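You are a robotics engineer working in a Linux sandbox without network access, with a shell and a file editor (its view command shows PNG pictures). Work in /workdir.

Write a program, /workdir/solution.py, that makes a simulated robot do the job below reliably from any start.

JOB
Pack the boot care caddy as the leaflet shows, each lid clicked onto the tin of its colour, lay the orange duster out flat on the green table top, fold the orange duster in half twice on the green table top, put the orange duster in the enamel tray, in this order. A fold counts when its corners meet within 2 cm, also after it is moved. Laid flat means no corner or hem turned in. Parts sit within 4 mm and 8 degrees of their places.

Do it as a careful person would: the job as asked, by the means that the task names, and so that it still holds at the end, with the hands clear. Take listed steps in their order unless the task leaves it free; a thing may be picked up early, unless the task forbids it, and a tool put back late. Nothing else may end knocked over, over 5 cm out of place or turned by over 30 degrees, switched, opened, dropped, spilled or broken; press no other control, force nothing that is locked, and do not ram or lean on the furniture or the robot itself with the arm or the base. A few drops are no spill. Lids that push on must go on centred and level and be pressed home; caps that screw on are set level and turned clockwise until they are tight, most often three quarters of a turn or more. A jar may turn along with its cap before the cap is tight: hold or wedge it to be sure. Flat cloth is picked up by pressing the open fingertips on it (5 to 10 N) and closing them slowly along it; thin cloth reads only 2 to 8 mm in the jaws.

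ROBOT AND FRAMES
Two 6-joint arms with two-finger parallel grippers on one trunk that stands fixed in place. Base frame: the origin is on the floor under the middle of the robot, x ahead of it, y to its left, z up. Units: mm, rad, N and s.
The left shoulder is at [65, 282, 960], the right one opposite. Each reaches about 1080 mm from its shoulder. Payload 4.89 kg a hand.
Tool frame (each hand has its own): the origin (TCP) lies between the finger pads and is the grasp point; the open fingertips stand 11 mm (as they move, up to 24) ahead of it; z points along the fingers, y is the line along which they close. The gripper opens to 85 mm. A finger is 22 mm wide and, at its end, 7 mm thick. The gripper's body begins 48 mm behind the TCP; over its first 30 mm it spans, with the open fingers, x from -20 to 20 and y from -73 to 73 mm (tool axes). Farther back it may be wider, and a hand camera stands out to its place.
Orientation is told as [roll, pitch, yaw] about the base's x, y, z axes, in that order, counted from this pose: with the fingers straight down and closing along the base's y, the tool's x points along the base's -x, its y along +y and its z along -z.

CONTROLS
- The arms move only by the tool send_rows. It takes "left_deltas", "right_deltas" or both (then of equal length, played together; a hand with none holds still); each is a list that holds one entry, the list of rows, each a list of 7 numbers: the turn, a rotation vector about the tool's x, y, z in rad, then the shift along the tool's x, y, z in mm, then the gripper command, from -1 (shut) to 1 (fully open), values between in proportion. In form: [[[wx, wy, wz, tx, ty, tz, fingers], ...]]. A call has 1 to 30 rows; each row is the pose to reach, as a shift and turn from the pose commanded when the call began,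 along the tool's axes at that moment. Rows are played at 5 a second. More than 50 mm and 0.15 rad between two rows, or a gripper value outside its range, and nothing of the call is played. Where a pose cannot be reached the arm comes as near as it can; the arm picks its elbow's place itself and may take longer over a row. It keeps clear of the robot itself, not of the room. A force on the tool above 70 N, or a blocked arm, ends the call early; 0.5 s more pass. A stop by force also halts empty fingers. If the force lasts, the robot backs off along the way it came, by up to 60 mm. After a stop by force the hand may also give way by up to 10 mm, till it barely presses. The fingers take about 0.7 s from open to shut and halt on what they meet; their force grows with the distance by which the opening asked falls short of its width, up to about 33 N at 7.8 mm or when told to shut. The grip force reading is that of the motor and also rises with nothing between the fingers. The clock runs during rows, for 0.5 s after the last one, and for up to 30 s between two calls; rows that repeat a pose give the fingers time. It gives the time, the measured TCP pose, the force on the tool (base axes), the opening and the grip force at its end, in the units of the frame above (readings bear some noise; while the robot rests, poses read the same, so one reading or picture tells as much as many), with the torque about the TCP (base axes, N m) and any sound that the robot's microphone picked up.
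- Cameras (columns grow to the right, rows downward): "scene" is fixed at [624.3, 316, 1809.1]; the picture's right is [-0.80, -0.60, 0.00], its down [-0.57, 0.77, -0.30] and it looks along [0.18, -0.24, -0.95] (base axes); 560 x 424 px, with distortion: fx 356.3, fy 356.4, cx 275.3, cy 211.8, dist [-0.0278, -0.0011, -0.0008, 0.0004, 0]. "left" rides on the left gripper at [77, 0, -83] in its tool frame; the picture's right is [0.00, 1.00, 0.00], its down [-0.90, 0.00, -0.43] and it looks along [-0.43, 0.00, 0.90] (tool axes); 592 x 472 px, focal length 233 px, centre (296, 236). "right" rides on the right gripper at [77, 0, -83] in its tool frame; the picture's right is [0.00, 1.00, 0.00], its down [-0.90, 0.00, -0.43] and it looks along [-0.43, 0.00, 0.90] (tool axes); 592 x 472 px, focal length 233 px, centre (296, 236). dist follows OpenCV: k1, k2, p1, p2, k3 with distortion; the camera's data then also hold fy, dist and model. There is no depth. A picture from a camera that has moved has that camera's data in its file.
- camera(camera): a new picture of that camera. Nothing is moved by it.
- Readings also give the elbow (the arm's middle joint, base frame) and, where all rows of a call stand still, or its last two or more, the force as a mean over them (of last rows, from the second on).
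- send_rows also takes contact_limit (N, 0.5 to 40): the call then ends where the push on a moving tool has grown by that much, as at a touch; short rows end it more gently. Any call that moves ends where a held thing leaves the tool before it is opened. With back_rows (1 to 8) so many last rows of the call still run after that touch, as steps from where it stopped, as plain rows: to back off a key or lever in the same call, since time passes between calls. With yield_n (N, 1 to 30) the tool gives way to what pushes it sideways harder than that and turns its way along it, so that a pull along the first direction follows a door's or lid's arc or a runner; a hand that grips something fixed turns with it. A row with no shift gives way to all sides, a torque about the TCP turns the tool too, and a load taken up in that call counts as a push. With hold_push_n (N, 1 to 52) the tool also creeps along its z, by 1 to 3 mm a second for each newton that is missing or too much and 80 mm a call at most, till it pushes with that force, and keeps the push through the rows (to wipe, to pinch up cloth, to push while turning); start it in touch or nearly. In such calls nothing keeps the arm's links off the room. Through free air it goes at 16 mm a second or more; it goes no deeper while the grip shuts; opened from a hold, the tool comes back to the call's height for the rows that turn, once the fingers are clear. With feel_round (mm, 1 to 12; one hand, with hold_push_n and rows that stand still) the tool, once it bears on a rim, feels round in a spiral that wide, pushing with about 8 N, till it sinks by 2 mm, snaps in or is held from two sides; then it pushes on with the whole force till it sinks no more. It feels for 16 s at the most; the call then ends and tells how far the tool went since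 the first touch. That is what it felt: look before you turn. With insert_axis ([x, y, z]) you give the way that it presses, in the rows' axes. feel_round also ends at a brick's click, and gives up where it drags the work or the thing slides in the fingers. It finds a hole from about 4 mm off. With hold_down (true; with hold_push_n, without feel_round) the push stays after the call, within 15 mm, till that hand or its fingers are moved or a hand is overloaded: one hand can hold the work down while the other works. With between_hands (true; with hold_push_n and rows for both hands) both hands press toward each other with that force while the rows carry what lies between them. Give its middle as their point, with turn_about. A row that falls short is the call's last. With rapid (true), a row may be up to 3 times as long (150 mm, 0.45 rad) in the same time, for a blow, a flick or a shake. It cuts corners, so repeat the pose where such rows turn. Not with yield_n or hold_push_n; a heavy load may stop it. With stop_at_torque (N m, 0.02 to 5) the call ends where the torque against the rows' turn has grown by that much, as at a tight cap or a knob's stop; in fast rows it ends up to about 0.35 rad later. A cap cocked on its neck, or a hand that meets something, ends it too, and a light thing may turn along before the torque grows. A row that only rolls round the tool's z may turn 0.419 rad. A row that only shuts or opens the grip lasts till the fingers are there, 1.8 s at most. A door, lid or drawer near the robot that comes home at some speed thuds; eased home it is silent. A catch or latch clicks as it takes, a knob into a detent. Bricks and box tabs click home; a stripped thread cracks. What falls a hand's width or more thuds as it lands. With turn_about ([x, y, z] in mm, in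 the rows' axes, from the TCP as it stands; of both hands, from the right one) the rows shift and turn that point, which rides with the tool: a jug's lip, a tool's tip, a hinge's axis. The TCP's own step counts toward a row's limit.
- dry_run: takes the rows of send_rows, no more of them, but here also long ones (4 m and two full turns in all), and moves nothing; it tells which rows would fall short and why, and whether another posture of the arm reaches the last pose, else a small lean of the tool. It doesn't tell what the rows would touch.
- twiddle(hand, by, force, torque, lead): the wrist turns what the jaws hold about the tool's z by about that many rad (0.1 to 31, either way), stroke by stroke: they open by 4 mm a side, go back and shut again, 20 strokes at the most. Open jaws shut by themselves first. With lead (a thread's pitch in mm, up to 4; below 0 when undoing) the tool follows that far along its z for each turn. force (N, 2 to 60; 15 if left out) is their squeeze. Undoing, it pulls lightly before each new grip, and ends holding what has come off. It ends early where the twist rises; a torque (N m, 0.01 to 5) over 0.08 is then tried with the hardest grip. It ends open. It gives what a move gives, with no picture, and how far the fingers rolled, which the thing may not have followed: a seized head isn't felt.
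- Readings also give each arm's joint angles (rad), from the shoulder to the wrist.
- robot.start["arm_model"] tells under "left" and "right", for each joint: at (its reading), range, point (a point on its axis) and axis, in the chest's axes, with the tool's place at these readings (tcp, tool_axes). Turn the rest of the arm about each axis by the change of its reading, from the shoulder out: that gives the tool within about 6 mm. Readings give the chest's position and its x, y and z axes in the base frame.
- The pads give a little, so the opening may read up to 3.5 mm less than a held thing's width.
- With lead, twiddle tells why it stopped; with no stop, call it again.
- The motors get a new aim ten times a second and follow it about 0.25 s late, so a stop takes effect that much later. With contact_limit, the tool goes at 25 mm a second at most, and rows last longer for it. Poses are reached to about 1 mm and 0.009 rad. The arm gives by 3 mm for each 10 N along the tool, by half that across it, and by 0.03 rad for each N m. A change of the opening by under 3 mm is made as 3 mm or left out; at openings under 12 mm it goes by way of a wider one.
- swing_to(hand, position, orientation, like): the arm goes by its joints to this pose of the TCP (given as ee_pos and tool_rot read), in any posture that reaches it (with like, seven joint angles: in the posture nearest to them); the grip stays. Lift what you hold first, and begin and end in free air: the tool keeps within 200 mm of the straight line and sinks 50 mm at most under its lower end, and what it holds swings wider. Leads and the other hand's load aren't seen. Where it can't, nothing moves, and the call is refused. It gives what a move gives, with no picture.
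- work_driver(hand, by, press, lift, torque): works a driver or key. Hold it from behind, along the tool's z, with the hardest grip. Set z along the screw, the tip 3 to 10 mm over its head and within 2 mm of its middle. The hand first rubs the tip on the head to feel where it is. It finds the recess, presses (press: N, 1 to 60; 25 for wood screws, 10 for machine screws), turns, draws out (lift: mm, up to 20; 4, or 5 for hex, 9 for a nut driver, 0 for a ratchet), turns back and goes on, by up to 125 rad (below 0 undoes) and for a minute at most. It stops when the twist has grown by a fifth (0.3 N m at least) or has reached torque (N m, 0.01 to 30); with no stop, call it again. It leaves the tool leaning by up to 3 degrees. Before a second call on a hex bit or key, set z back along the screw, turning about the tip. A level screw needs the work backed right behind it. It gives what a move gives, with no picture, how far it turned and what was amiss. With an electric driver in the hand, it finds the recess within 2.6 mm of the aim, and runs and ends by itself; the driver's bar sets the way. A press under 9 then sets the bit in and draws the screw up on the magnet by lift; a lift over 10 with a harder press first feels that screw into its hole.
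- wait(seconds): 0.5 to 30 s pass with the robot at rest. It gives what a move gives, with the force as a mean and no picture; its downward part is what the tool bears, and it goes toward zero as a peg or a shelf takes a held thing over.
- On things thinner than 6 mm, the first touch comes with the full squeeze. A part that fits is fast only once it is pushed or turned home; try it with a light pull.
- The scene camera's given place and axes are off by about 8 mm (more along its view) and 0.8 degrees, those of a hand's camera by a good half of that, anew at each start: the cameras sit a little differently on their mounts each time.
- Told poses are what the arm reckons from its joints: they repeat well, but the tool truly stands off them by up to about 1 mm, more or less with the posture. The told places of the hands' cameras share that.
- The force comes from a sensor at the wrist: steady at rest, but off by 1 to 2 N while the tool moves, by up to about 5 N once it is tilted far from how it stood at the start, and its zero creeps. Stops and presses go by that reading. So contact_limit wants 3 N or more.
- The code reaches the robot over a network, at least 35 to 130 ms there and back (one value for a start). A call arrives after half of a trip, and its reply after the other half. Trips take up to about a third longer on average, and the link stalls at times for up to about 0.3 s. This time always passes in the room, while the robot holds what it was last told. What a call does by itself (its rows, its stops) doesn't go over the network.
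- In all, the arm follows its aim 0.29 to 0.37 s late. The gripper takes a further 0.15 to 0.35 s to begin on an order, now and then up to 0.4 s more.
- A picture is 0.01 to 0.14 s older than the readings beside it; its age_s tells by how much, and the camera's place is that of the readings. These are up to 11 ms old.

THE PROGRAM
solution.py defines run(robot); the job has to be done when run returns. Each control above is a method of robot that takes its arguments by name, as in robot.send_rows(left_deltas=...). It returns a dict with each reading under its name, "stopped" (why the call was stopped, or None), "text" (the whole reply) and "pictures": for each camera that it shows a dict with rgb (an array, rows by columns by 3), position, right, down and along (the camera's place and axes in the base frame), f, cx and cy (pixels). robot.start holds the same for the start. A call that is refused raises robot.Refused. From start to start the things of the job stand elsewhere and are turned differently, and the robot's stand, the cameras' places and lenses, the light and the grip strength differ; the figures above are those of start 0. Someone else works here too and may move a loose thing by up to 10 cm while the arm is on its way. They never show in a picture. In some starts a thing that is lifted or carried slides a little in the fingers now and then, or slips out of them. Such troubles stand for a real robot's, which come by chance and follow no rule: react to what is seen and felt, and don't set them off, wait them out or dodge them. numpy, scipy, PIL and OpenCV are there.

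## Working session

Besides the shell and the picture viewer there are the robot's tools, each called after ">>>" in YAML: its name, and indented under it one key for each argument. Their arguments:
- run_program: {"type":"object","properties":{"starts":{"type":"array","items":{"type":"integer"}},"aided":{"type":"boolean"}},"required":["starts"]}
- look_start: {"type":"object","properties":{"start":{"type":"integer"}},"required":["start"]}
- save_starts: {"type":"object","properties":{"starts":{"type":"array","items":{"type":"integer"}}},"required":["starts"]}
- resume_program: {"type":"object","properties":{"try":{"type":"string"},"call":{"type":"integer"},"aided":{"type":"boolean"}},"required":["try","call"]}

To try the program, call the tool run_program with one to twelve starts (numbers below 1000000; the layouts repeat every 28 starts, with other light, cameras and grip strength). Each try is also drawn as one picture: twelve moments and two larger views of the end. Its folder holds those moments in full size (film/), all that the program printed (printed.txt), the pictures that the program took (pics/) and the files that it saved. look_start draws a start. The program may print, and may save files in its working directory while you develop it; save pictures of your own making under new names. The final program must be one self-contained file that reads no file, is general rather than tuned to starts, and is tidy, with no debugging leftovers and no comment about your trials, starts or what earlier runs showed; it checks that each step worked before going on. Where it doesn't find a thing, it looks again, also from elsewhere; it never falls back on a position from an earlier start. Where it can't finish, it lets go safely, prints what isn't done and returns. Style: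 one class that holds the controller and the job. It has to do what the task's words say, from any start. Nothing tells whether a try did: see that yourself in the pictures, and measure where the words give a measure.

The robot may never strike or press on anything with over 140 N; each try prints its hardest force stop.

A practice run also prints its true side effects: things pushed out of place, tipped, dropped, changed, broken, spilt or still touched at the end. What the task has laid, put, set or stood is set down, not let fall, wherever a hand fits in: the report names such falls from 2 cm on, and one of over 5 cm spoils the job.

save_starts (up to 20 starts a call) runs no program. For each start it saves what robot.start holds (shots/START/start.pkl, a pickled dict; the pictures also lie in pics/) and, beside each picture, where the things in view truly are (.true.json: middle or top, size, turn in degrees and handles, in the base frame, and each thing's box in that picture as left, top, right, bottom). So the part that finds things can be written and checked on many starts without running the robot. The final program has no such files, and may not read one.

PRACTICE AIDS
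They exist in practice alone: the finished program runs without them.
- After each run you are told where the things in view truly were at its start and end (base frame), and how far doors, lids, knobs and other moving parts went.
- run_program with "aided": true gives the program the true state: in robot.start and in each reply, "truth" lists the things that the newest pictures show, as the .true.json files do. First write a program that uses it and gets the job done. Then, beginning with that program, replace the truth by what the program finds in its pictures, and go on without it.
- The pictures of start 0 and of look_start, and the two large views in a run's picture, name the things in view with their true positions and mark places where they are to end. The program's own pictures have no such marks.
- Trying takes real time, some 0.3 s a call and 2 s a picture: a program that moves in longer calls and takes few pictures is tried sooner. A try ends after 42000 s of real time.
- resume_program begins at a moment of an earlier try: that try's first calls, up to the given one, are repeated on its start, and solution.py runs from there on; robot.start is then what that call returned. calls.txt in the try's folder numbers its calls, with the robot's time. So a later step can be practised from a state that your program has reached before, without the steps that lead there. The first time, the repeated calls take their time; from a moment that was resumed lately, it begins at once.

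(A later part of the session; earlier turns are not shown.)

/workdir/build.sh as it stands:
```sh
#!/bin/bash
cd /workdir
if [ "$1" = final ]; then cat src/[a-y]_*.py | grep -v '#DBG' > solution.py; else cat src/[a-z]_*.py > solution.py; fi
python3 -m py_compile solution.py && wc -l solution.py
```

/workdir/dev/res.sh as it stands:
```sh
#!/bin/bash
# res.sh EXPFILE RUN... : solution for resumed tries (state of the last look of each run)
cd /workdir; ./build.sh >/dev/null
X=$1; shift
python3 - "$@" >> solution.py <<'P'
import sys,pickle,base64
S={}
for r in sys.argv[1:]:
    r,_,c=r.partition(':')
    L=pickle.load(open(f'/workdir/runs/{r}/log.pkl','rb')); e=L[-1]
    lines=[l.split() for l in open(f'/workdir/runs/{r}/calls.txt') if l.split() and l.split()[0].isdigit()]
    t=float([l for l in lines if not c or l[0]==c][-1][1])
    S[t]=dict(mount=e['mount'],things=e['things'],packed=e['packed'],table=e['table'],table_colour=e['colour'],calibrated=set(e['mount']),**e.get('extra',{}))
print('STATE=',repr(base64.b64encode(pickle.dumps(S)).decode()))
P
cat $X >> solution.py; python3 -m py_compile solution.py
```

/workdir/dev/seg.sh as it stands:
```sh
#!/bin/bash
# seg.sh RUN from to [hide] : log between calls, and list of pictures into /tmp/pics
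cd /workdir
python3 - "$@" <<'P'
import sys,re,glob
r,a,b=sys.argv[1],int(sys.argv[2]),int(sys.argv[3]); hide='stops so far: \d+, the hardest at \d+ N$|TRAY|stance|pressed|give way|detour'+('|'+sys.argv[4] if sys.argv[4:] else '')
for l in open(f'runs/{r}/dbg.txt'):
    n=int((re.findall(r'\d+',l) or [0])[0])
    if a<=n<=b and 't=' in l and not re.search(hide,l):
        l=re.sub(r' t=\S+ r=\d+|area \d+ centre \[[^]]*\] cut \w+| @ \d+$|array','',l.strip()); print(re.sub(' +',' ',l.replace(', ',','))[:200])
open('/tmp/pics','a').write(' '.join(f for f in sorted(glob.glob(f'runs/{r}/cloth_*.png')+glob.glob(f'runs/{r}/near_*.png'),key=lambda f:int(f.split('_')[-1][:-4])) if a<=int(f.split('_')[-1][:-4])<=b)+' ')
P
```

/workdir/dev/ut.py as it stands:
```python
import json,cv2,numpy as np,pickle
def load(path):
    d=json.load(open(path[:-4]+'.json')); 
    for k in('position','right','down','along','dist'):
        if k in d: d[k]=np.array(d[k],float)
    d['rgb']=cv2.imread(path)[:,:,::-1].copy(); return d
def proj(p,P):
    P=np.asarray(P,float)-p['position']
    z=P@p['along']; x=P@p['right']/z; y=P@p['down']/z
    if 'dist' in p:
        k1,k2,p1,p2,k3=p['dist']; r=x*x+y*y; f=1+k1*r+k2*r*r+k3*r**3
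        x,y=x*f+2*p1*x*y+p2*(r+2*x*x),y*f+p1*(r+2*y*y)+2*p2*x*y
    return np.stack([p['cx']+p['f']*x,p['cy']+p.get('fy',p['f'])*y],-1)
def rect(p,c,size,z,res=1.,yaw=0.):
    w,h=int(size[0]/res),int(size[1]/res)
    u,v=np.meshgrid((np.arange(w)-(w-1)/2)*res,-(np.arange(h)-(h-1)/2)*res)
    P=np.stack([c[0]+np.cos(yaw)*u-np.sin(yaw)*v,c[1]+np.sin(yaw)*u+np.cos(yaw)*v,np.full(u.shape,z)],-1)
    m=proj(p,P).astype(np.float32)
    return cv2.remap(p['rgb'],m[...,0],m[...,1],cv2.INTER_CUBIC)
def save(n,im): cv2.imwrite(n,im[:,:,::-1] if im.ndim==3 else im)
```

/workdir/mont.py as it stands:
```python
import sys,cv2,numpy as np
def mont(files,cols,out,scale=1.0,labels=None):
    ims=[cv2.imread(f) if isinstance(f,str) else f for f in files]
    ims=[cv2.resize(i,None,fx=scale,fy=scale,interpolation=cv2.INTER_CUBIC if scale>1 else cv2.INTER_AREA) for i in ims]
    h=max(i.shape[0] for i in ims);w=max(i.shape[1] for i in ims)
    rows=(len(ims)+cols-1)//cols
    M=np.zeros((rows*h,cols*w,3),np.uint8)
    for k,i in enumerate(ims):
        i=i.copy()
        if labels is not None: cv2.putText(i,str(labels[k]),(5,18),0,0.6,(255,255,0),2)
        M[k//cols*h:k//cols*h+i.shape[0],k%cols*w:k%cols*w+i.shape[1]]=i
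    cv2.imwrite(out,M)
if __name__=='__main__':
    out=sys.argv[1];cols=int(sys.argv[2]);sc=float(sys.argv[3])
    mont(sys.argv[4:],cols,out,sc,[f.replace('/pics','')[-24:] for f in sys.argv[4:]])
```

```bash
cd /workdir && rm -f /tmp/pics; dev/seg.sh 078_start284 430 565 2>/dev/null | cut -c1-230 | grep -v stance | head -50; python3 mont.py v/a.png 4 1 $(ls runs/078_start284/cloth_{435,472,509,519,551,561,301,333}.png)
```

```text
431 glided left tip [831.9 124.2 739.8] F [-1.9 -2.2 5.8] w 0.0 | right tip [832.5 -97.2 739.9] F [-1.5 1. 5.2] w 0.0 |
435 CLOTH open 1.0 top 752.0 [[601,161,743],[603,-130,741],[896,-133,741],[889,162,742]]
435 frame 0.1 302 300 area 92.2 fill 0.915 blunt [0.5 3.6 0.9 1.1] [100. 94. 95. 92.] 446
435 ROUND done 0 open 1.0 top 12.0 pairs [288. 291. 293. 295. 409. 416.]
435 side 0 43.7 0.0 292 True
435 side 90 28.1 0.0 268 False
435 side -180 13.9 0.0 289 True
435 side -90 14.8 0.0 290 True
435 SMOOTH turn_over -180 swing 0 [2.6 0.3]
441 glided left tip [624.6 124. 740. ] F [ 1.6 -2.2 5.8] w 0.0 | right tip [624.7 -97.9 740.1] F [1.8 1.5 4.5] w 0.0 |
445 CLOTH open 0.96 top 746.0 [[570,160,725],[582,-134,718],[858,-136,741],[861,154,742]]
445 clasp {'left': ([584.2,144.8]),'right': ([ 584.7,-122.2])} {'left': 1.25,'right': 1.25} 44
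454 clasped left tip [584.5 144.6 742.2] F [ 0.9 -0.4 5.1] w 1.7 | right tip [ 585.3 -123. 742.4] F [ 1.6 -3. 3.2] w 1.9 |
462 CLOTH open 0.9 top 752.0 [[846,159,741],[844,-132,752],[573,-135,707],[579,159,706]]
462 frame 0.1 267 298 area 85.0 fill 0.961 blunt [4.6 1.4 2.9 3.1] [85. 81. 89. 90.] juts 446
462 ROUND done 0 open 0.9 top 12.0 pairs [269. 275. 291. 294. 396. 403.]
468 glided left tip [832.6 125. 740.1] F [-2. -1.6 5.9] w 0.0 | right tip [832.9 -98.1 739.9] F [-1.2 0.9 5.3] w 0.0 |
472 CLOTH open 0.99 top 750.0 [[888,162,741],[894,-131,749],[601,-132,741],[601,160,741]]
472 frame 0.1 302 300 area 92.7 fill 0.921 blunt [2.6 0.8 1.2 0.8] [95. 85. 88. 94.] 444
472 ROUND done 0 open 0.99 top 10.0 pairs [287. 292. 293. 293. 411. 413.]
472 side 0 43.1 0.0 299 True
472 side 90 26.7 0.0 268 False
472 side -180 10.6 0.0 290 True
472 side -90 10.6 0.0 296 True
472 SMOOTH turn_over -180 swing 0 [3.7 0.4]
478 glided left tip [625.3 124.4 740.1] F [ 2. -2.3 4.8] w 0.0 | right tip [625.6 -96.4 740.1] F [1.6 1. 3.7] w 0.0 |
482 CLOTH open 0.98 top 749.0 [[860,159,741],[858,-132,749],[571,-133,723],[571,161,723]]
482 clasp {'left': ([584.2,146.8]),'right': ([ 584.7,-120.2])} {'left': 1.25,'right': 1.25} 44
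491 clasped left tip [584.1 146.6 742.3] F [ 0.4 -0.9 3.8] w 1.9 | right tip [ 586. -120.2 742.6] F [ 1.6 -3.9 3. ] w 1.9 |
499 CLOTH open 0.93 top 746.0 [[571,160,708],[589,-132,708],[847,-132,741],[846,159,742]]
499 frame 0.1 270 297 area 85.6 fill 0.962 blunt [3.8 4. 2.9 6. ] [93. 89. 85. 80.] juts 446
499 ROUND done 0 open 0.93 top 6.0 pairs [260. 277. 291. 293. 390. 403.]
505 glided left tip [832. 124.7 740.1] F [-2. -2.3 5.8] w 0.0 | right tip [832.2 -97.3 739.9] F [-1.7 1.1 4.8] w 0.0 |
509 CLOTH open 1.0 top 750.0 [[600,159,745],[602,-132,741],[897,-132,741],[889,162,742]]
509 frame 0.1 303 300 area 93.0 fill 0.922 blunt [1. 3.6 1.3 1.4] [94. 92. 92. 94.] 445
509 ROUND done 0 open 1.0 top 10.0 pairs [289. 291. 294. 295. 411. 416.]
509 SMOOTH tauten 92 swing 25
515 glided left tip [632.2 122.9 743.7] F [ 4.5 -1.1 6.8] w 0.0 | right tip [858.9 123.3 742.7] F [-2.6 -0.9 2.8] w 0.0 |
519 CLOTH open 1.0 top 748.0 [[592,158,745],[602,-132,741],[896,-129,741],[886,163,742]]
519 frame 1.1 303 298 area 93.4 fill 0.932 blunt [1.1 3.6 0.8 1.5] [95. 93. 92. 93.] 444
519 ROUND done 0 open 1.0 top 8.0 pairs [290. 292. 294. 294. 409. 418.]
519 side 1 36.1 0.0 291 True
519 side 91 24.1 0.0 277 True
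519 side -179 11.7 0.0 289 True
519 side -89 13.4 0.0 291 True
519 SMOOTH wipe 1 swing 179 [ 3.9 -0.3]
526 glided left tip [671.5 77.8 740. ] F [-1.1 -2.5 5.5] w 0.0 | right tip [828.3 -61.6 739.8] F [-0.5 -2.1 4.7] w 0.0 |
530 CLOTH open 1.0 top 748.0 [[621,-157,745],[909,-111,741],[870,179,741],[580,135,739]]
530 SMOOTH wipe 98 swing 82 [2.5 3. ]
536 glided left tip [679.4 88.8 739.8] F [-1.2 -1.8 4.9] w 0.0 | right tip [817.2 -69.7 740.1] F [-0.8 -1.5 4.1] w 0.0 |
```

View /workdir/v/a.png

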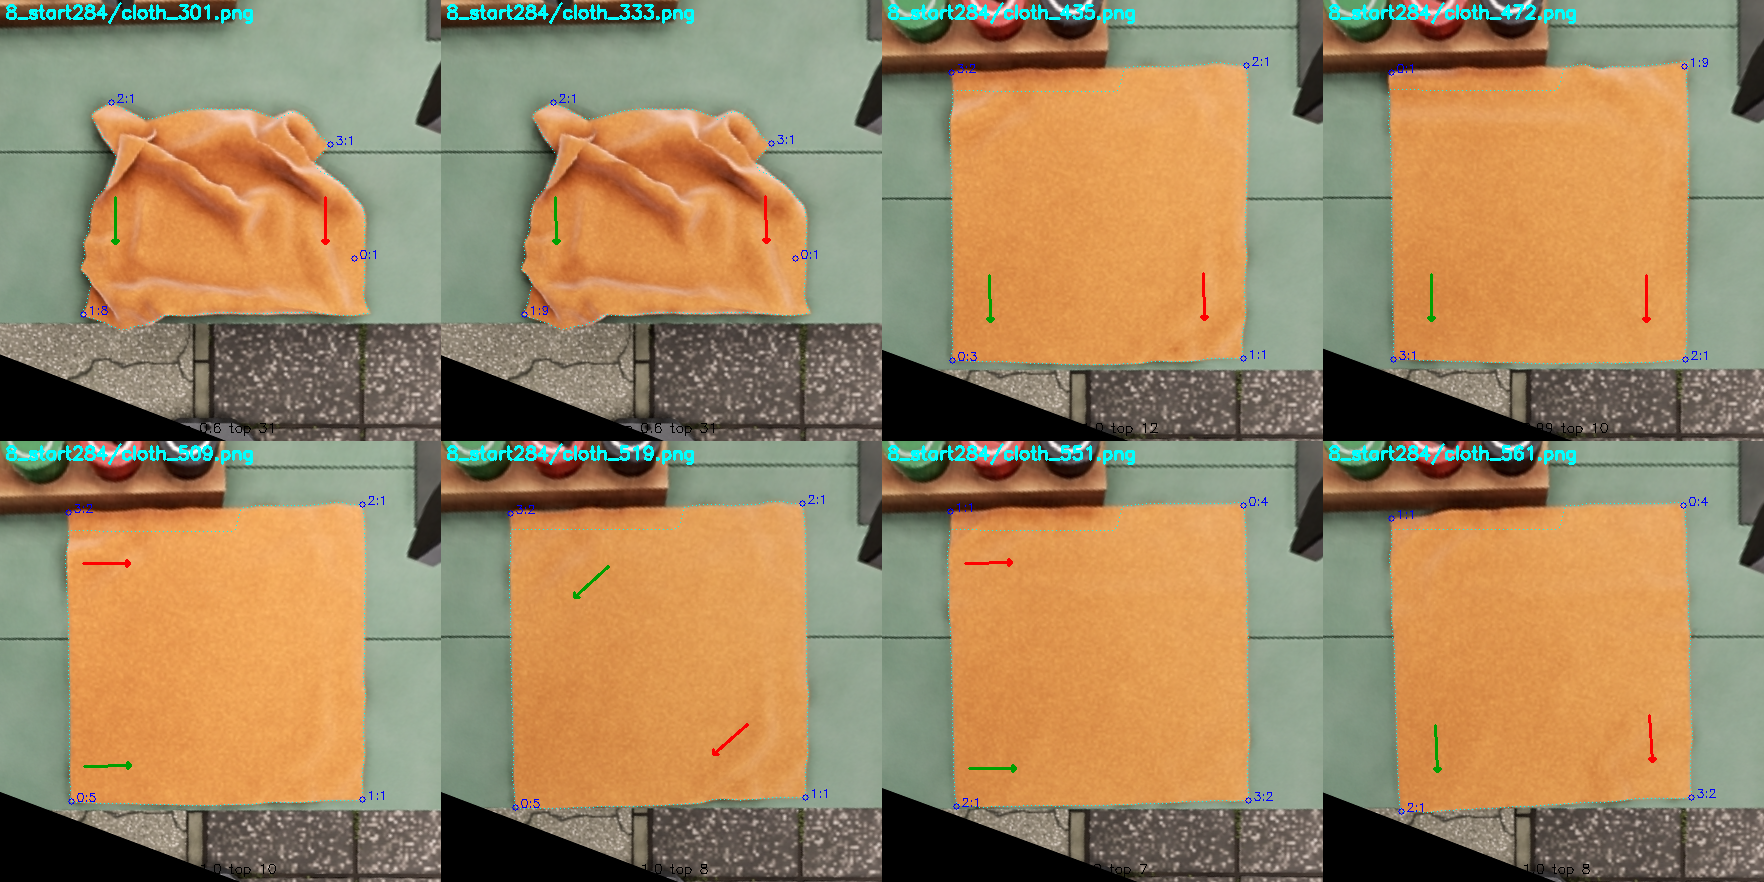

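```bash
cd /workdir && grep -n "calibrated" src/*.py; grep -n -i "bench\|TRAY \| caddy (" runs/078_start284/dbg.txt | tail -8 | cut -c1-250; cat dev/off.py; cat dev/x.sh; cat dev/seg.sh
```

```text
src/b_motion.py:5:        self.table_colour, self.mount, self.calibrated = {}, {}, set()
src/c_vision.py:34:            margin = 9 if view.camera in self.calibrated else 25
src/f_cloth.py:10:        margin = 4 if view.camera in self.calibrated else 14
src/f_cloth.py:83:        A camera that sees it for the first time is calibrated on it."""
src/f_cloth.py:100:                    if hand not in self.calibrated:
64:151 t=242 r=278 TRAY 0.17 1.00 1.00 [ 721.2 -376.3  742.8] 96 [723.0, -375.0, 752.0] -84.0
65:151 t=242 r=278 TRAY 0.36 0.75 1.00 [ 720.5 -369.2  735.1] -174 [723.0, -375.0, 752.0] -84.0
66:153 t=245 r=282 TRAY 0.16 1.00 1.00 [ 722.3 -371.8  742.1] 96 [723.0, -375.0, 752.0] -84.0
67:155 t=250 r=286 TRAY 0.15 1.00 1.00 [ 724.5 -378.4  742. ] 96 [723.0, -375.0, 752.0] -84.0
68:155 t=250 r=286 TRAY 0.18 1.00 1.00 [ 724.4 -374.8  740.3] 96 [723.0, -375.0, 752.0] -84.0
71:160 t=261 r=295 bench [ 590.2 -128.4] 129.02510098607888 -21.158625464250918
73:165 t=272 r=305  caddy ('sup 0.95 shown 0.38', 'err [0.  0.2 0. ] yaw -0.1 tilt 0.0/0 @165')
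76:169 t=279 r=311 bench [590.5  13.3] 96.78190941298837 -13.345757184053127
import sys,json,pickle,glob,time,numpy as np,cv2
sys.path.insert(0,'/workdir/dev'); sys.path.insert(0,'/workdir')
from ut import load
from mont import mont
np.set_printoptions(precision=2,suppress=True,linewidth=200)
src=''.join(open(f).read() for f in sorted(glob.glob('/workdir/src/[a-y]_*.py')))
exec(compile(src,'sol','exec'),globals())
NAMES={'boot care caddy':'wooden caddy','black polish tin':'black tin','red polish tin':'red tin','green polish tin':'green tin','black tin lid':'black lid','red tin lid':'red lid','green tin lid':'green lid','black shoe brush':'black brush','yellow shoe brush':'yellow brush','leather oil bottle':'oil bottle'}
def truth(s):
    T={}
    for c in ['scene','left','right']:
        for t in json.load(open(f'/workdir/shots/{s}/pics/000_{c}.true.json'))['things']: T[NAMES.get(t['name'],t['name'])]=t
    return T
CAM=np.array([[0,1,0],[-0.9024,0,-0.4309],[-0.4309,0,0.9024]]).T
def blank():
    j=Job.__new__(Job); j.table_colour={}; j.mount={}; j.things={}; j.table=None; j.calibrated=set(); j.dbg_hand=lambda *a:None; j.dbg_caddy=lambda *a:None; j.packed=[]; j.packer='left'; j.state={'chest position':[0,0,960.]}; return j
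def getview(j,path,width=85):
    p=load(path); cam=path[:-4].split('_')[-1]
    A=np.array([p['right'],p['down'],p['along']]).T; R=A@CAM.T; pos=p['position']-R@LENS
    j.pose=lambda h:(pos,R); j.width=lambda h:width
    return j.prepare(cam,p)
def draw(j,view,fits,scale=1,mask=True):
    im=np.ascontiguousarray(np.asarray(view.lens['rgb'])[:,:,::-1]); im=cv2.resize(im,None,fx=scale,fy=scale,interpolation=cv2.INTER_CUBIC)
    if mask:
        cs,_=cv2.findContours(cv2.resize((view.free<.5).astype(np.uint8),None,fx=scale,fy=scale),cv2.RETR_LIST,cv2.CHAIN_APPROX_SIMPLE); cv2.drawContours(im,cs,-1,(255,0,255),1)
    for n,f in fits.items():
        if f is None: continue
        px=(j.project(view,f.pose[0]+f.local@f.pose[1].T)+.5)*scale-.5
        for q in px: cv2.circle(im,tuple(np.round(q*16).astype(int)),8,(255,255,0),-1,cv2.LINE_AA,4)
        cv2.putText(im,f'{n} {f.support:.2f}',tuple((px.mean(0)+[-30,-15*scale]).astype(int)),0,.4,(0,0,255),1)
    return im
def replay(run):
    L=pickle.load(open(f'/workdir/runs/{run}/log.pkl','rb'))
    fs=[f for f in sorted(glob.glob(f'/workdir/runs/{run}/pics/*.png'),key=lambda f:int(f.split('/')[-1].split('_')[0])) if not f.split('/')[-1].startswith('000_')]
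    assert len(fs)>=len(L),(len(fs),len(L))
    for e,f in zip(L,fs): e['file']=f
    return {e['call']:e for e in L}
def restore(e,mount=None):
    j=blank(); j.mount=dict(mount or e['mount']); j.things=dict(e['things']); j.calibrated=set(j.mount); j.packed=list(e['packed']); j.table=e['table']; j.table_colour=dict(e['colour'])
    j.pose=lambda h:e['hands'][h][:2]; j.width=lambda h:e['hands'][h][2]
    return j,j.prepare(e['camera'],load(e['file']))
def tpose(t,n):
    return np.array(t['centre'])-UP*SIZE[shape_of(n)][2]/2,spin(np.radians(t['yaw']))
#!/bin/bash
# x.sh TEMPLATE RUN:call 'python assignments'
cd /workdir; (cat dev/lab2.py; echo "$3"; cat dev/$1.tmpl) > dev/cur.py; dev/res.sh dev/cur.py $2
#!/bin/bash
# seg.sh RUN from to [hide] : log between calls, and list of pictures into /tmp/pics
cd /workdir
python3 - "$@" <<'P'
import sys,re,glob
r,a,b=sys.argv[1],int(sys.argv[2]),int(sys.argv[3]); hide='stops so far: \d+, the hardest at \d+ N$|TRAY|stance|pressed|give way|detour'+('|'+sys.argv[4] if sys.argv[4:] else '')
for l in open(f'runs/{r}/dbg.txt'):
    n=int((re.findall(r'\d+',l) or [0])[0])
    if a<=n<=b and 't=' in l and not re.search(hide,l):
        l=re.sub(r' t=\S+ r=\d+|area \d+ centre \[[^]]*\] cut \w+| @ \d+$|array','',l.strip()); print(re.sub(' +',' ',l.replace(', ',','))[:200])
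open('/tmp/pics','a').write(' '.join(f for f in sorted(glob.glob(f'runs/{r}/cloth_*.png')+glob.glob(f'runs/{r}/near_*.png'),key=lambda f:int(f.split('_')[-1][:-4])) if a<=int(f.split('_')[-1][:-4])<=b)+' ')
P
```

```bash
cd /workdir && rm -f /tmp/pics; dev/seg.sh 078_start306 171 420 2>/dev/null | cut -c1-200 | grep -v "stance\| side \|glided\|CLOTH" | head -70; ls runs/078_start306/cloth_* | wc -l;  python3 mont.py v/a.png 5 0.8 $(ls runs/078_start306/cloth_{224,236,248,2[6-9]?,30?,31?,320,368,378,388}.png 2>/dev/null)
```

```text
171 frame 68.5 200 179 area 27.2 fill 0.683 blunt [3.2 0.9 0.3 3.8] [101. 96. 126. 92.] 191
171 ROUND done 0 open 0.26 top 69.0 pairs [ 66. 92. 108. 142. 164. 177.]
171 steady -37.248741361014794 119.1559091019084
176 pinched left tip [932.4 454.3 745.5] F [-3.1 0.5 6.6] w 3.2 |
178 site 13.060019128765937 [696 512] 84.95573721149692
180 laid left tip [696.1 512.6 752.1] F [-0.1 -0.7 1. ] w 3.2 |
189 pinched left tip [696.3 512. 752. ] F [-0.3 0.5 0.9] w 3.2 | right tip [776.5 342.1 749.9] F [-1.3 -1. 4.4] w 3.5 |
192 laid left tip [629.5 352.2 751.9] F [-0.6 -0.6 1.9] w 3.2 | right tip [558.5 179.9 753.2] F [-1.1 0.5 0. ] w 3.2 |
202 pinched left tip [475.1 300.5 743. ] F [ 0.5 -0.6 3.3] w 1.6 | right tip [558.8 180.3 753.4] F [-0.6 0.5 -0.5] w 3.2 |
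205 laid left tip [543.8 403.7 751.9] F [ 0.6 -1.4 1.1] w 1.6 | right tip [627.6 280.7 751.8] F [-1.9 1.3 -0.1] w 3.2 |
215 pinched left tip [543.5 404.4 752.5] F [-0.5 0.8 1.3] w 1.6 | right tip [466.8 232.2 740.7] F [-1.4 0.7 2.6] w 2.4 |
218 taut left tip [ 637.5 401.7 1035.4] F [-0.9 -3.4 0.8] w 1.6 | right tip [ 638.5 190.4 1034.6] F [-0.8 3.5 -0.5] w 2.4 |
219 laid left tip [417.3 403.5 762.1] F [ 0.2 -4. -0.3] w 1.6 | right tip [417.7 191.7 761.7] F [-0.8 2.8 -0.1] w 2.4 |
224 frame 112.5 280 239 area 46.8 fill 0.631 blunt [2.6 1.6 9.1 3.8] [114. 91. 89. 82.] 525
224 ROUND done 0 open 0.49 top 53.0 pairs [131. 165. 199. 229. 233. 327.]
224 SMOOTH wipe -158 swing 67 [94.7 9.4]
234 SMOOTH wipe -102 swing 11 [13.5 -3.8]
234 TROUBLE the hands cannot get at the duster 0 ['finish_duster','flatten','smooth','wipe','draw_in','glide','touch_down']
236 frame 78.5 241 287 area 53.3 fill 0.694 blunt [3.8 1.1 1.4 0.5 2.1] [ 82. 100. 91. 118. 125.] 511
236 ROUND done 0 open 0.56 top 41.0 pairs [134. 138. 210. 232. 287. 362.]
236 SMOOTH wipe 168 swing 102 [ 23.6 -39.2]
246 SMOOTH wipe -100 swing 10 [-9.1 -1.4]
246 TROUBLE the hands cannot get at the duster 0 ['finish_duster','flatten','smooth','wipe','draw_in','glide','touch_down']
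248 frame 81.0 280 284 area 61.0 fill 0.689 blunt [0.4 3.3 3.3 2.6 1.9] [119. 126. 88. 111. 89.] 462
248 ROUND done 0 open 0.64 top 36.0 pairs [131. 188. 230. 244. 287. 374.]
248 SMOOTH turn_over 81 swing -171 [-15.2 -32.4]
258 SMOOTH turn_over -11 swing -79 [-31.4 9.6]
270 SMOOTH turn_over -91 swing 1 [ 2. 29.8]
280 clasp {'left': ([388.6,133.9]),'right': ([652.6,135.7])} {'left': 1.25,'right': 1.25} 44
289 clasped left tip [388.4 133.5 741.4] F [-4.9 -0.2 3.1] w 1.9 | right tip [652.1 135.7 741.4] F [ 0.9 -1. 1.4] w 0.0 |
291 TROUBLE the duster's corners were not caught 0 ['finish_duster','flatten','smooth','turn_over','raise_hem','clasp']
294 frame 87.0 288 299 area 58.0 fill 0.606 blunt [0.9 2.5 0.8 4.7] [100. 94. 118. 80.] juts 516
294 ROUND done 0 open 0.64 top 37.0 pairs [108. 206. 267. 289. 290. 351.]
294 SMOOTH turn_over -93 swing 3 [26.1 63.7]
306 clasp {'left': ([390.4,133.9]),'right': ([660.4,135.7])} {'left': 1.25,'right': 1.25} 44
315 clasped left tip [390.8 133.8 741.2] F [-4.8 -1. -0.3] w 1.9 | right tip [660.1 136. 740.4] F [ 0.9 -0.4 1.3] w 0.0 |
317 TROUBLE the duster's corners were not caught 0 ['finish_duster','flatten','smooth','turn_over','raise_hem','clasp']
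320 frame 60.5 291 279 area 50.0 fill 0.555 blunt [0.8 5.3 4. 3. ] [ 94. 97. 104. 83.] juts 519
320 ROUND done 0 open 0.55 top 36.0 pairs [128. 200. 268. 279. 290. 316.]
320 steady 205.59072336661058 79.02092554513789
325 pinched left tip [573.7 215.7 741.6] F [-0.8 -0.4 6.1] w 1.9 | right tip [ 459.6 -419. 1005.1] F [-0.4 0.7 -0.6] w 25.9 |
327 site 13.082271204595681 [696 512] 84.95573721149692
329 laid left tip [696.3 513.2 753.1] F [-0.1 -0.6 1.8] w 1.9 | right tip [ 459.7 -419. 1005.1] F [-0.5 0.4 0. ] w 25.9 |
338 pinched left tip [696.3 512.6 753.2] F [ 0. 0.2 -0.2] w 1.9 | right tip [793.6 340.2 748. ] F [-0.3 0. 3.9] w 2.7 |
341 laid left tip [632.4 356.8 751.2] F [-0.4 -0.1 1.4] w 1.9 | right tip [554.4 174.7 752.3] F [-1.3 0.7 0.1] w 2.4 |
351 pinched left tip [473.6 350.2 741.1] F [0. 0. 1.5] w 0.0 | right tip [554.5 175.4 752.5] F [-0.5 -0.2 -0.2] w 2.4 |
359 pinched left tip [480.7 346.5 742.2] F [-2. -1.2 6.1] w 2.4 | right tip [554.4 175.4 752.6] F [-0.8 0.2 -0.2] w 2.4 |
362 taut left tip [ 637.9 395.7 1035. ] F [ 0.1 -3.5 0.8] w 1.9 | right tip [ 638.7 197. 1034.8] F [0.1 2.9 0. ] w 2.7 |
363 laid left tip [418.3 394.3 762.1] F [-0.6 -2.2 2. ] w 1.9 | right tip [418.7 196.6 761.3] F [0. 1.9 0.1] w 2.7 |
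368 frame 85.0 299 288 area 82.7 fill 0.863 blunt [1.5 2.2 3.2 3.2] [116. 97. 87. 103.] juts 503
368 ROUND done 0 open 0.85 top 28.0 pairs [225. 256. 279. 283. 332. 399.]
[374 t=760.3] right hand out of reach,approached as far as the arm can: row 2 (row 2: joint 3 at its end (1 is at the shoulder); short by 13.0 mm and 0.035 rad)
378 frame 85.0 303 292 area 86.6 fill 0.883 blunt [1. 2.6 2.1 3.4] [128. 96. 87. 102.] juts 500
378 ROUND done 0 open 0.89 top 29.0 pairs [235. 264. 285. 289. 350. 405.]
[384 t=783.1] right hand out of reach,approached as far as the arm can: row 2 (row 2: joint 3 at its end (1 is at the shoulder); short by 16.0 mm and 0.035 rad)
388 frame 86.0 300 293 area 89.0 fill 0.911 blunt [2.7 2.5 3. ] [ 93. 87. 104.] juts 497
388 ROUND done 0 open 0.92 top 28.0 pairs [248. 269. 286. 288. 363. 405.]
388 TROUBLE the hands cannot get at the duster 0 ['finish_duster','flatten','draw_in','glide','touch_down']
392 frame 86.5 302 295 area 89.1 fill 0.902 blunt [1. 2.5 2.5] [ 97. 84. 104.] juts 497
392 ROUND done 0 open 0.92 top 28.0 pairs [248. 269. 286. 288. 363. 405.]
392 TROUBLE the hands cannot get at the duster 0 ['finish_duster','flatten','draw_in','glide','touch_down']
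396 frame 86.0 301 294 area 89.5 fill 0.91 blunt [1.9 1.7 2.5] [ 94. 88. 104.] juts 497
396 ROUND done 0 open 0.92 top 28.0 pairs [248. 269. 286. 288. 363. 405.]
396 TROUBLE the hands cannot get at the duster 0 ['finish_duster','flatten','draw_in','glide','touch_down']
400 frame 86.0 301 294 area 89.4 fill 0.909 blunt [1.8 3.5 2.5] [ 93. 84. 104.] juts 497
400 ROUND done 0 open 0.92 top 28.0 pairs [248. 269. 286. 288. 363. 405.]
400 SMOOTH turn_over -4 swing -86 [9.3 7.1]
414 SMOOTH turn_over -88 swing -2 [-0.7 9.6]
66
```

View /workdir/v/a.png

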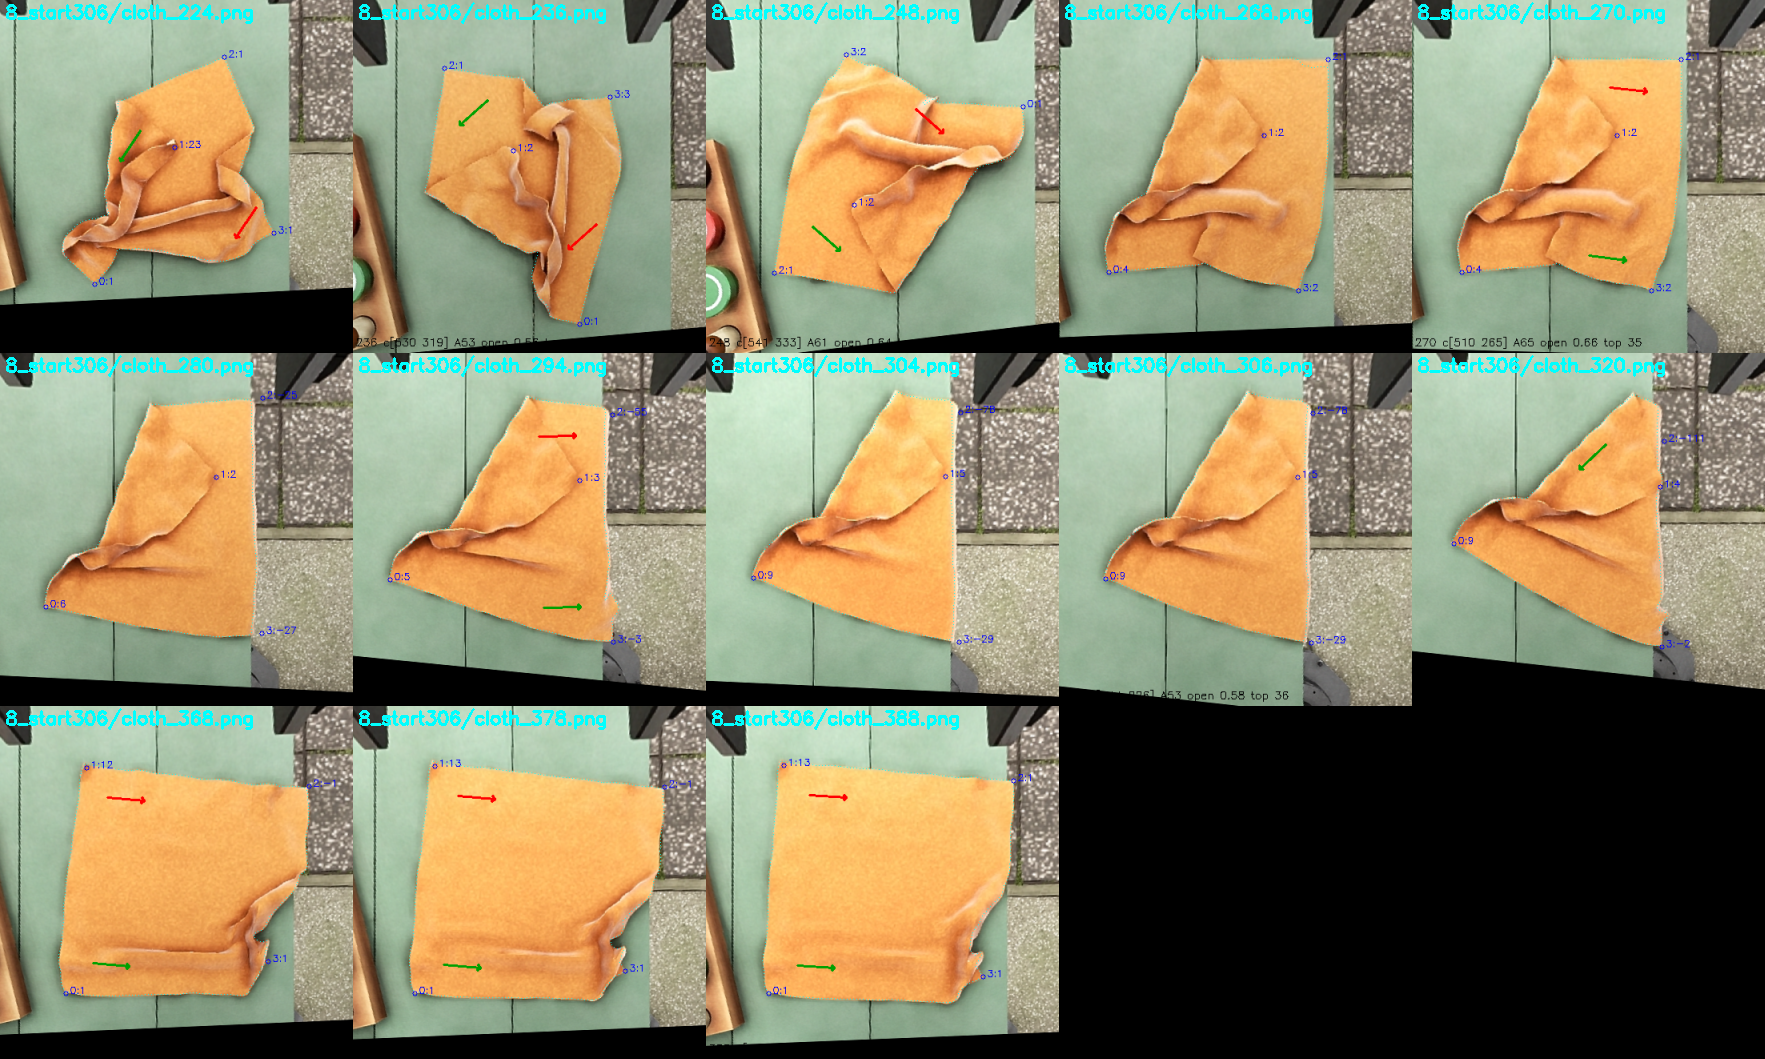

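```bash
cd /workdir && grep -n "calibrated" src_ctx11/*.py src_ctx12/*.py dev/res.sh dev/*.py dev/*.tmpl | cut -c1-170; cat dev/res.sh; dev/sum.sh 078 | tail -2 | cut -c600-2000;  rm -f /tmp/pics; dev/seg.sh 078_start306 414 625 2>/dev/null | cut -c1-200 | grep -v "stance\| side \|glided\|CLOTH\|frame" | head -60; grep bench runs/078_start306/dbg.txt; ls runs/078_start306/ | grep -v cloth_
```

```text
src_ctx11/b_motion.py:5:        self.table_colour, self.mount, self.calibrated = {}, {}, set()
src_ctx11/c_vision.py:34:            margin = 9 if view.camera in self.calibrated else 25
src_ctx11/f_cloth.py:9:        margin = 4 if view.camera in self.calibrated else 14
src_ctx11/f_cloth.py:82:        A camera that sees it for the first time is calibrated on it."""
src_ctx11/f_cloth.py:99:                    if hand not in self.calibrated:
src_ctx12/b_motion.py:5:        self.table_colour, self.mount, self.calibrated = {}, {}, set()
src_ctx12/c_vision.py:34:            margin = 9 if view.camera in self.calibrated else 25
src_ctx12/f_cloth.py:10:        margin = 4 if view.camera in self.calibrated else 14
src_ctx12/f_cloth.py:83:        A camera that sees it for the first time is calibrated on it."""
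src_ctx12/f_cloth.py:100:                    if hand not in self.calibrated:
dev/res.sh:13:    S[t]=dict(mount=e['mount'],things=e['things'],packed=e['packed'],table=e['table'],table_colour=e['colour'],calibrated=set(e['mount']),**e.get('extra',{}
dev/fake.py:37:    j.mount=dict(e['mount']); j.things=dict(e['things']); j.calibrated=set(j.mount); j.packed=list(e['packed']); j.table=e['table']; j.table_colour=dict(e[
dev/off.py:16:    j=Job.__new__(Job); j.table_colour={}; j.mount={}; j.things={}; j.table=None; j.calibrated=set(); j.dbg_hand=lambda *a:None; j.dbg_caddy=lambda *a:None;
dev/off.py:39:    j=blank(); j.mount=dict(mount or e['mount']); j.things=dict(e['things']); j.calibrated=set(j.mount); j.packed=list(e['packed']); j.table=e['table']; j.t
#!/bin/bash
# res.sh EXPFILE RUN... : solution for resumed tries (state of the last look of each run)
cd /workdir; ./build.sh >/dev/null
X=$1; shift
python3 - "$@" >> solution.py <<'P'
import sys,pickle,base64
S={}
for r in sys.argv[1:]:
    r,_,c=r.partition(':')
    L=pickle.load(open(f'/workdir/runs/{r}/log.pkl','rb')); e=L[-1]
    lines=[l.split() for l in open(f'/workdir/runs/{r}/calls.txt') if l.split() and l.split()[0].isdigit()]
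    t=float([l for l in lines if not c or l[0]==c][-1][1])
    S[t]=dict(mount=e['mount'],things=e['things'],packed=e['packed'],table=e['table'],table_colour=e['colour'],calibrated=set(e['mount']),**e.get('extra',{}))
print('STATE=',repr(base64.b64encode(pickle.dumps(S)).decode()))
P
cat $X >> solution.py; python3 -m py_compile solution.py
down> [392:D0 0.92] !get at the duster<flatten,draw_in,glide,touch_down> [396:D0 0.92] !get at the duster<flatten,draw_in,glide,touch_down> [400:D0 0.92] turn_over(-86) turn_over(-2) c1.9/1.9 [449:D0 0.71] [461:D0 0.82] [475:D0 0.95] [491:D0 1.0] [507:D1 0.99 min283 top9] c1.9/1.9 [542:D0 0.5] turn_over(0) turn_over(1)x2 [580:D0 0.5] p5.1/0.0 p2.4/3.2 p2.4/1.9 SPREAD [622:D0 0.86] 

414 SMOOTH turn_over -88 swing -2 [-0.7 9.6]
430 clasp {'left': ([385.6,133.9]),'right': ([652.1,135.7])} {'left': 1.25,'right': 1.25} 44
439 clasped left tip [385.8 134.6 742.6] F [-4.9 -0.9 3.4] w 1.9 | right tip [652.4 135.5 742. ] F [ 0.5 -0.4 5.6] w 1.9 |
[441 t=888.1] left hand out of reach,approached as far as the arm can: row 22 (row 22: the arm would meet the robot's body; short by 17.0 mm and 0.0 rad)
[442 t=889.8] left hand out of reach,approached as far as the arm can: row 1 (row 1: the arm would meet the robot's body; short by 14.0 mm and 0.052 rad)
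[443 t=891.0] left hand out of reach,approached as far as the arm can: row 1 (row 1: the arm would meet the robot's body; short by 9.0 mm and 0.017 rad)
449 ROUND done 0 open 0.71 top 7.0 pairs [221. 232. 281. 293. 352. 377.]
[455 t=915.0] right hand out of reach,approached as far as the arm can: row 3 (row 3: joint 3 at its end (1 is at the shoulder); short by 11.0 mm and 0.0 rad)
461 ROUND done 0 open 0.82 top 8.0 pairs [247. 252. 281. 291. 373. 386.]
[467 t=938.3] right hand out of reach,approached as far as the arm can: row 3 (row 3: joint 3 at its end (1 is at the shoulder); short by 7.0 mm and 0.0 rad)
475 ROUND done 0 open 0.95 top 8.0 pairs [279. 279. 282. 294. 396. 406.]
[481 t=962.5] right hand out of reach,approached as far as the arm can: row 2 (row 2: joint 3 at its end (1 is at the shoulder); short by 1.0 mm and 0.0 rad)
491 ROUND done 0 open 1.0 top 9.0 pairs [285. 293. 293. 294. 409. 415.]
507 ROUND done 1 open 0.99 top 9.0 pairs [283. 291. 293. 294. 408. 413.]
507 present 297.95595676803407 [ 0.4 -34.6] 0.0
521 present 297.95595676803407 [-0.9 -1.5] 0.0
521 clasp {'left': ([388. ,133.9]),'right': ([654.1,135.7])} {'left': 1.25,'right': 1.25} 44
530 clasped left tip [387.8 134.2 741.3] F [-4.3 -1.3 0.9] w 1.9 | right tip [654. 137. 742.3] F [1.2 0. 5.5] w 1.9 |
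535 shifts [([ 9.3,52.7])]
542 ROUND done 0 open 0.5 top 19.0 pairs [ 3. 13. 291. 291. 295. 295.]
542 SMOOTH turn_over -90 swing 0 [-10.8 135.6]
554 SMOOTH turn_over -91 swing 1 [ -0.2 145.9]
566 SMOOTH turn_over -91 swing 1 [ 1.3 147.3]
580 ROUND done 0 open 0.5 top 20.0 pairs [ 2. 13. 292. 293. 295. 296.]
580 steady 184.08681574946252 58.609037797811766
585 pinched left tip [575.1 171. 742.4] F [ 0.9 -1.4 5.9] w 5.1 | right tip [ 461.6 -420.5 1002.6] F [-0.6 0.2 -0.2] w 0.0 |
587 site 13.071509335673412 [696 512] 84.95573721149692
589 laid left tip [697.2 511.6 751.4] F [ 0. -0.8 1.2] w 2.4 | right tip [ 461.7 -420.4 1002.6] F [-0.4 0.4 -0.5] w 0.0 |
[597 t=1201.5] right hand out of reach,approached as far as the arm can: row 9 (row 9: joint 3 at its end (1 is at the shoulder); short by 2.0 mm and 0.0 rad)
597 pinched left tip [697.1 511.3 751.5] F [ 0.3 -0.9 1.8] w 2.4 | right tip [660.9 284.3 740.8] F [-0.8 -1.1 4.4] w 3.2 |
600 laid left tip [638.5 370.6 752.3] F [-0.4 -0.1 2.1] w 2.4 | right tip [548.3 156. 752.2] F [-0.3 1.2 0.3] w 1.9 |
611 pinched left tip [506.4 358.7 741.1] F [-0.3 -0.7 2.3] w 2.4 | right tip [548. 155.9 753.3] F [-0.1 1.2 -0.3] w 1.9 |
614 taut left tip [ 638.1 405.3 1035.3] F [ 0.3 -2.8 1.3] w 2.4 | right tip [ 638.4 187.7 1035.1] F [-0.5 3. -0.3] w 1.9 |
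615 laid left tip [417.9 406.2 762.2] F [ 0.9 -3.2 0.8] w 2.4 | right tip [417.3 188.2 761.5] F [-0.8 4.1 -0.5] w 1.9 |
622 ROUND done 0 open 0.86 top 19.0 pairs [227. 272. 274. 284. 361. 386.]
160 t=254 r=287 bench [624.1 140.2] 78.86279876091454 10.799596807600942
169 t=274 r=305 bench [520.1 140.1] 46.581471383326786 28.826635444416524
calls.txt
dbg.txt
film
film.png
log.pkl
pics
printed.txt
solution.py
```

```bash
cd /workdir && grep -h -B1 "ROUND done [23]" runs/078_start*/dbg.txt | grep -v "^--" | sed 's/ t=[0-9]* r=[0-9]*//; s/blunt.*\] *\(juts\)\? *[0-9]*$/\1/' | paste - - | sed 's/  */ /g' | cut -c1-170; for x in 287:275 306:542; do grep "^ *${x#*:} " runs/078_start${x%:*}/dbg.txt | head -3 | cut -c1-220; done; grep -h shifts runs/078_start{287,306}/dbg.txt | cut -c1-200; python3 mont.py v/a.png 4 1 runs/078_start287/cloth_{244,254,275,485}.png runs/078_start306/cloth_{507,521,542}.png runs/078_start287/cloth_526.png
```

```text
303 frame 0.4 156 314 area 51.5 fill 0.946 	303 ROUND done 2 open 0.49 top 22.0 pairs [ 5. 8. 295. 295. 296. 296.]
313 frame -1.1 309 154 area 50.6 fill 0.958 	313 ROUND done 2 open 0.52 top 22.0 pairs [ 5. 7. 295. 296. 296. 297.]
344 frame 1.4 156 158 area 26.2 fill 0.959 	344 ROUND done 3 open 0.25 top 16.0 pairs [ 2. 5. 7. 7. 8. 10.]
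309 frame 0.3 150 302 area 49.4 fill 0.981 	309 ROUND done 2 open 0.51 top 6.0 pairs [ 2. 3. 294. 295. 297. 298.]
319 frame -1.2 302 151 area 49.5 fill 0.977 	319 ROUND done 2 open 0.52 top 6.0 pairs [ 3. 3. 294. 296. 296. 298.]
350 frame 2.3 157 158 area 26.3 fill 0.955 	350 ROUND done 3 open 0.27 top 20.0 pairs [ 3. 4. 8. 9. 9. 11.]
485 frame -1.4 153 313 area 50.6 fill 0.947 	485 ROUND done 2 open 0.51 top 18.0 pairs [ 9. 14. 289. 292. 294. 297.]
495 frame -0.9 305 151 area 48.9 fill 0.958 	495 ROUND done 2 open 0.5 top 19.0 pairs [ 8. 14. 292. 294. 295. 297.]
526 frame 2.6 156 157 area 26.2 fill 0.963 	526 ROUND done 3 open 0.27 top 22.0 pairs [ 4. 8. 11. 13. 14. 18.]
293 frame -0.6 155 311 area 50.9 fill 0.95 	293 ROUND done 2 open 0.5 top 19.0 pairs [ 5. 6. 294. 294. 295. 295.]
303 frame -2.1 305 152 area 49.7 fill 0.964 	303 ROUND done 2 open 0.51 top 19.0 pairs [ 4. 6. 294. 294. 296. 296.]
334 frame 3.9 156 156 area 26.4 fill 0.974 	334 ROUND done 3 open 0.27 top 17.0 pairs [2. 3. 4. 5. 5. 5.]
331 frame -0.1 153 307 area 50.1 fill 0.96 	331 ROUND done 2 open 0.52 top 12.0 pairs [ 2. 4. 292. 292. 293. 293.]
341 frame -2.1 305 153 area 49.9 fill 0.962 	341 ROUND done 2 open 0.51 top 13.0 pairs [ 2. 3. 291. 291. 292. 292.]
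372 frame 2.9 157 158 area 26.4 fill 0.953 	372 ROUND done 3 open 0.26 top 17.0 pairs [3. 4. 7. 8. 8. 9.]
429 frame -0.7 151 304 area 49.7 fill 0.977 	429 ROUND done 2 open 0.51 top 9.0 pairs [ 3. 4. 292. 293. 294. 295.]
439 frame -1.7 302 152 area 49.8 fill 0.977 	439 ROUND done 2 open 0.51 top 9.0 pairs [ 3. 4. 294. 295. 296. 297.]
470 frame 0.3 155 158 area 26.0 fill 0.955 	470 ROUND done 3 open 0.26 top 18.0 pairs [3. 4. 7. 8. 9. 9.]
333 frame -1.1 155 309 area 50.7 fill 0.954 	333 ROUND done 2 open 0.52 top 14.0 pairs [ 5. 6. 290. 291. 292. 293.]
343 frame -1.1 308 152 area 49.6 fill 0.954 	343 ROUND done 2 open 0.51 top 14.0 pairs [ 4. 7. 291. 292. 294. 295.]
374 frame 2.4 156 158 area 25.9 fill 0.943 	374 ROUND done 3 open 0.27 top 21.0 pairs [ 4. 7. 8. 8. 10. 11.]
346 frame 0.4 151 304 area 49.6 fill 0.973 	346 ROUND done 2 open 0.53 top 7.0 pairs [ 2. 2. 295. 295. 295. 295.]
356 frame -1.1 302 151 area 49.5 fill 0.976 	356 ROUND done 2 open 0.52 top 6.0 pairs [ 2. 2. 295. 295. 295. 295.]
387 frame 3.4 157 158 area 26.1 fill 0.947 	387 ROUND done 3 open 0.26 top 22.0 pairs [2. 3. 6. 7. 7. 8.]
275 t=537 r=920 CLOTH area 41387 centre [683.4  17.6] cut False open 0.45 top 779.0 [[616, 167, 741], [617, 167, 748], [615, -126, 742], [621, -127, 741]] @ 275
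275 t=537 r=920 frame -0.4 142 316 area 46.0 fill 0.923 blunt [2.4 4.7 5.4 2.1] [95. 86. 69. 89.]  452
275 t=537 r=920 ROUND done 0 open 0.45 top 39.0 pairs [  6.   7. 293. 293. 294. 294.]
542 t=1080 r=1941 CLOTH area 44839 centre [530.6 236.9] cut False open 0.5 top 759.0 [[674, 163, 748], [678, 175, 746], [383, 166, 741], [383, 163, 742]] @ 542
542 t=1080 r=1941 frame 90.5 153 314 area 49.8 fill 0.935 blunt [3.1 3.8 6.2 3.1] [92. 89. 74. 84.]  481
542 t=1080 r=1941 ROUND done 0 open 0.5 top 19.0 pairs [  3.  13. 291. 291. 295. 295.]
268 t=521 r=892 shifts [array([55.7,  1. ]), array([49.8,  2.3])]
478 t=984 r=1806 shifts [array([61.6, -1. ]), array([56.2,  5.8])]
519 t=1080 r=1980 shifts [array([ 45.9, -23.9]), array([ 57.1, -16. ])]
535 t=1063 r=1914 shifts [array([ 9.3, 52.7])]
```

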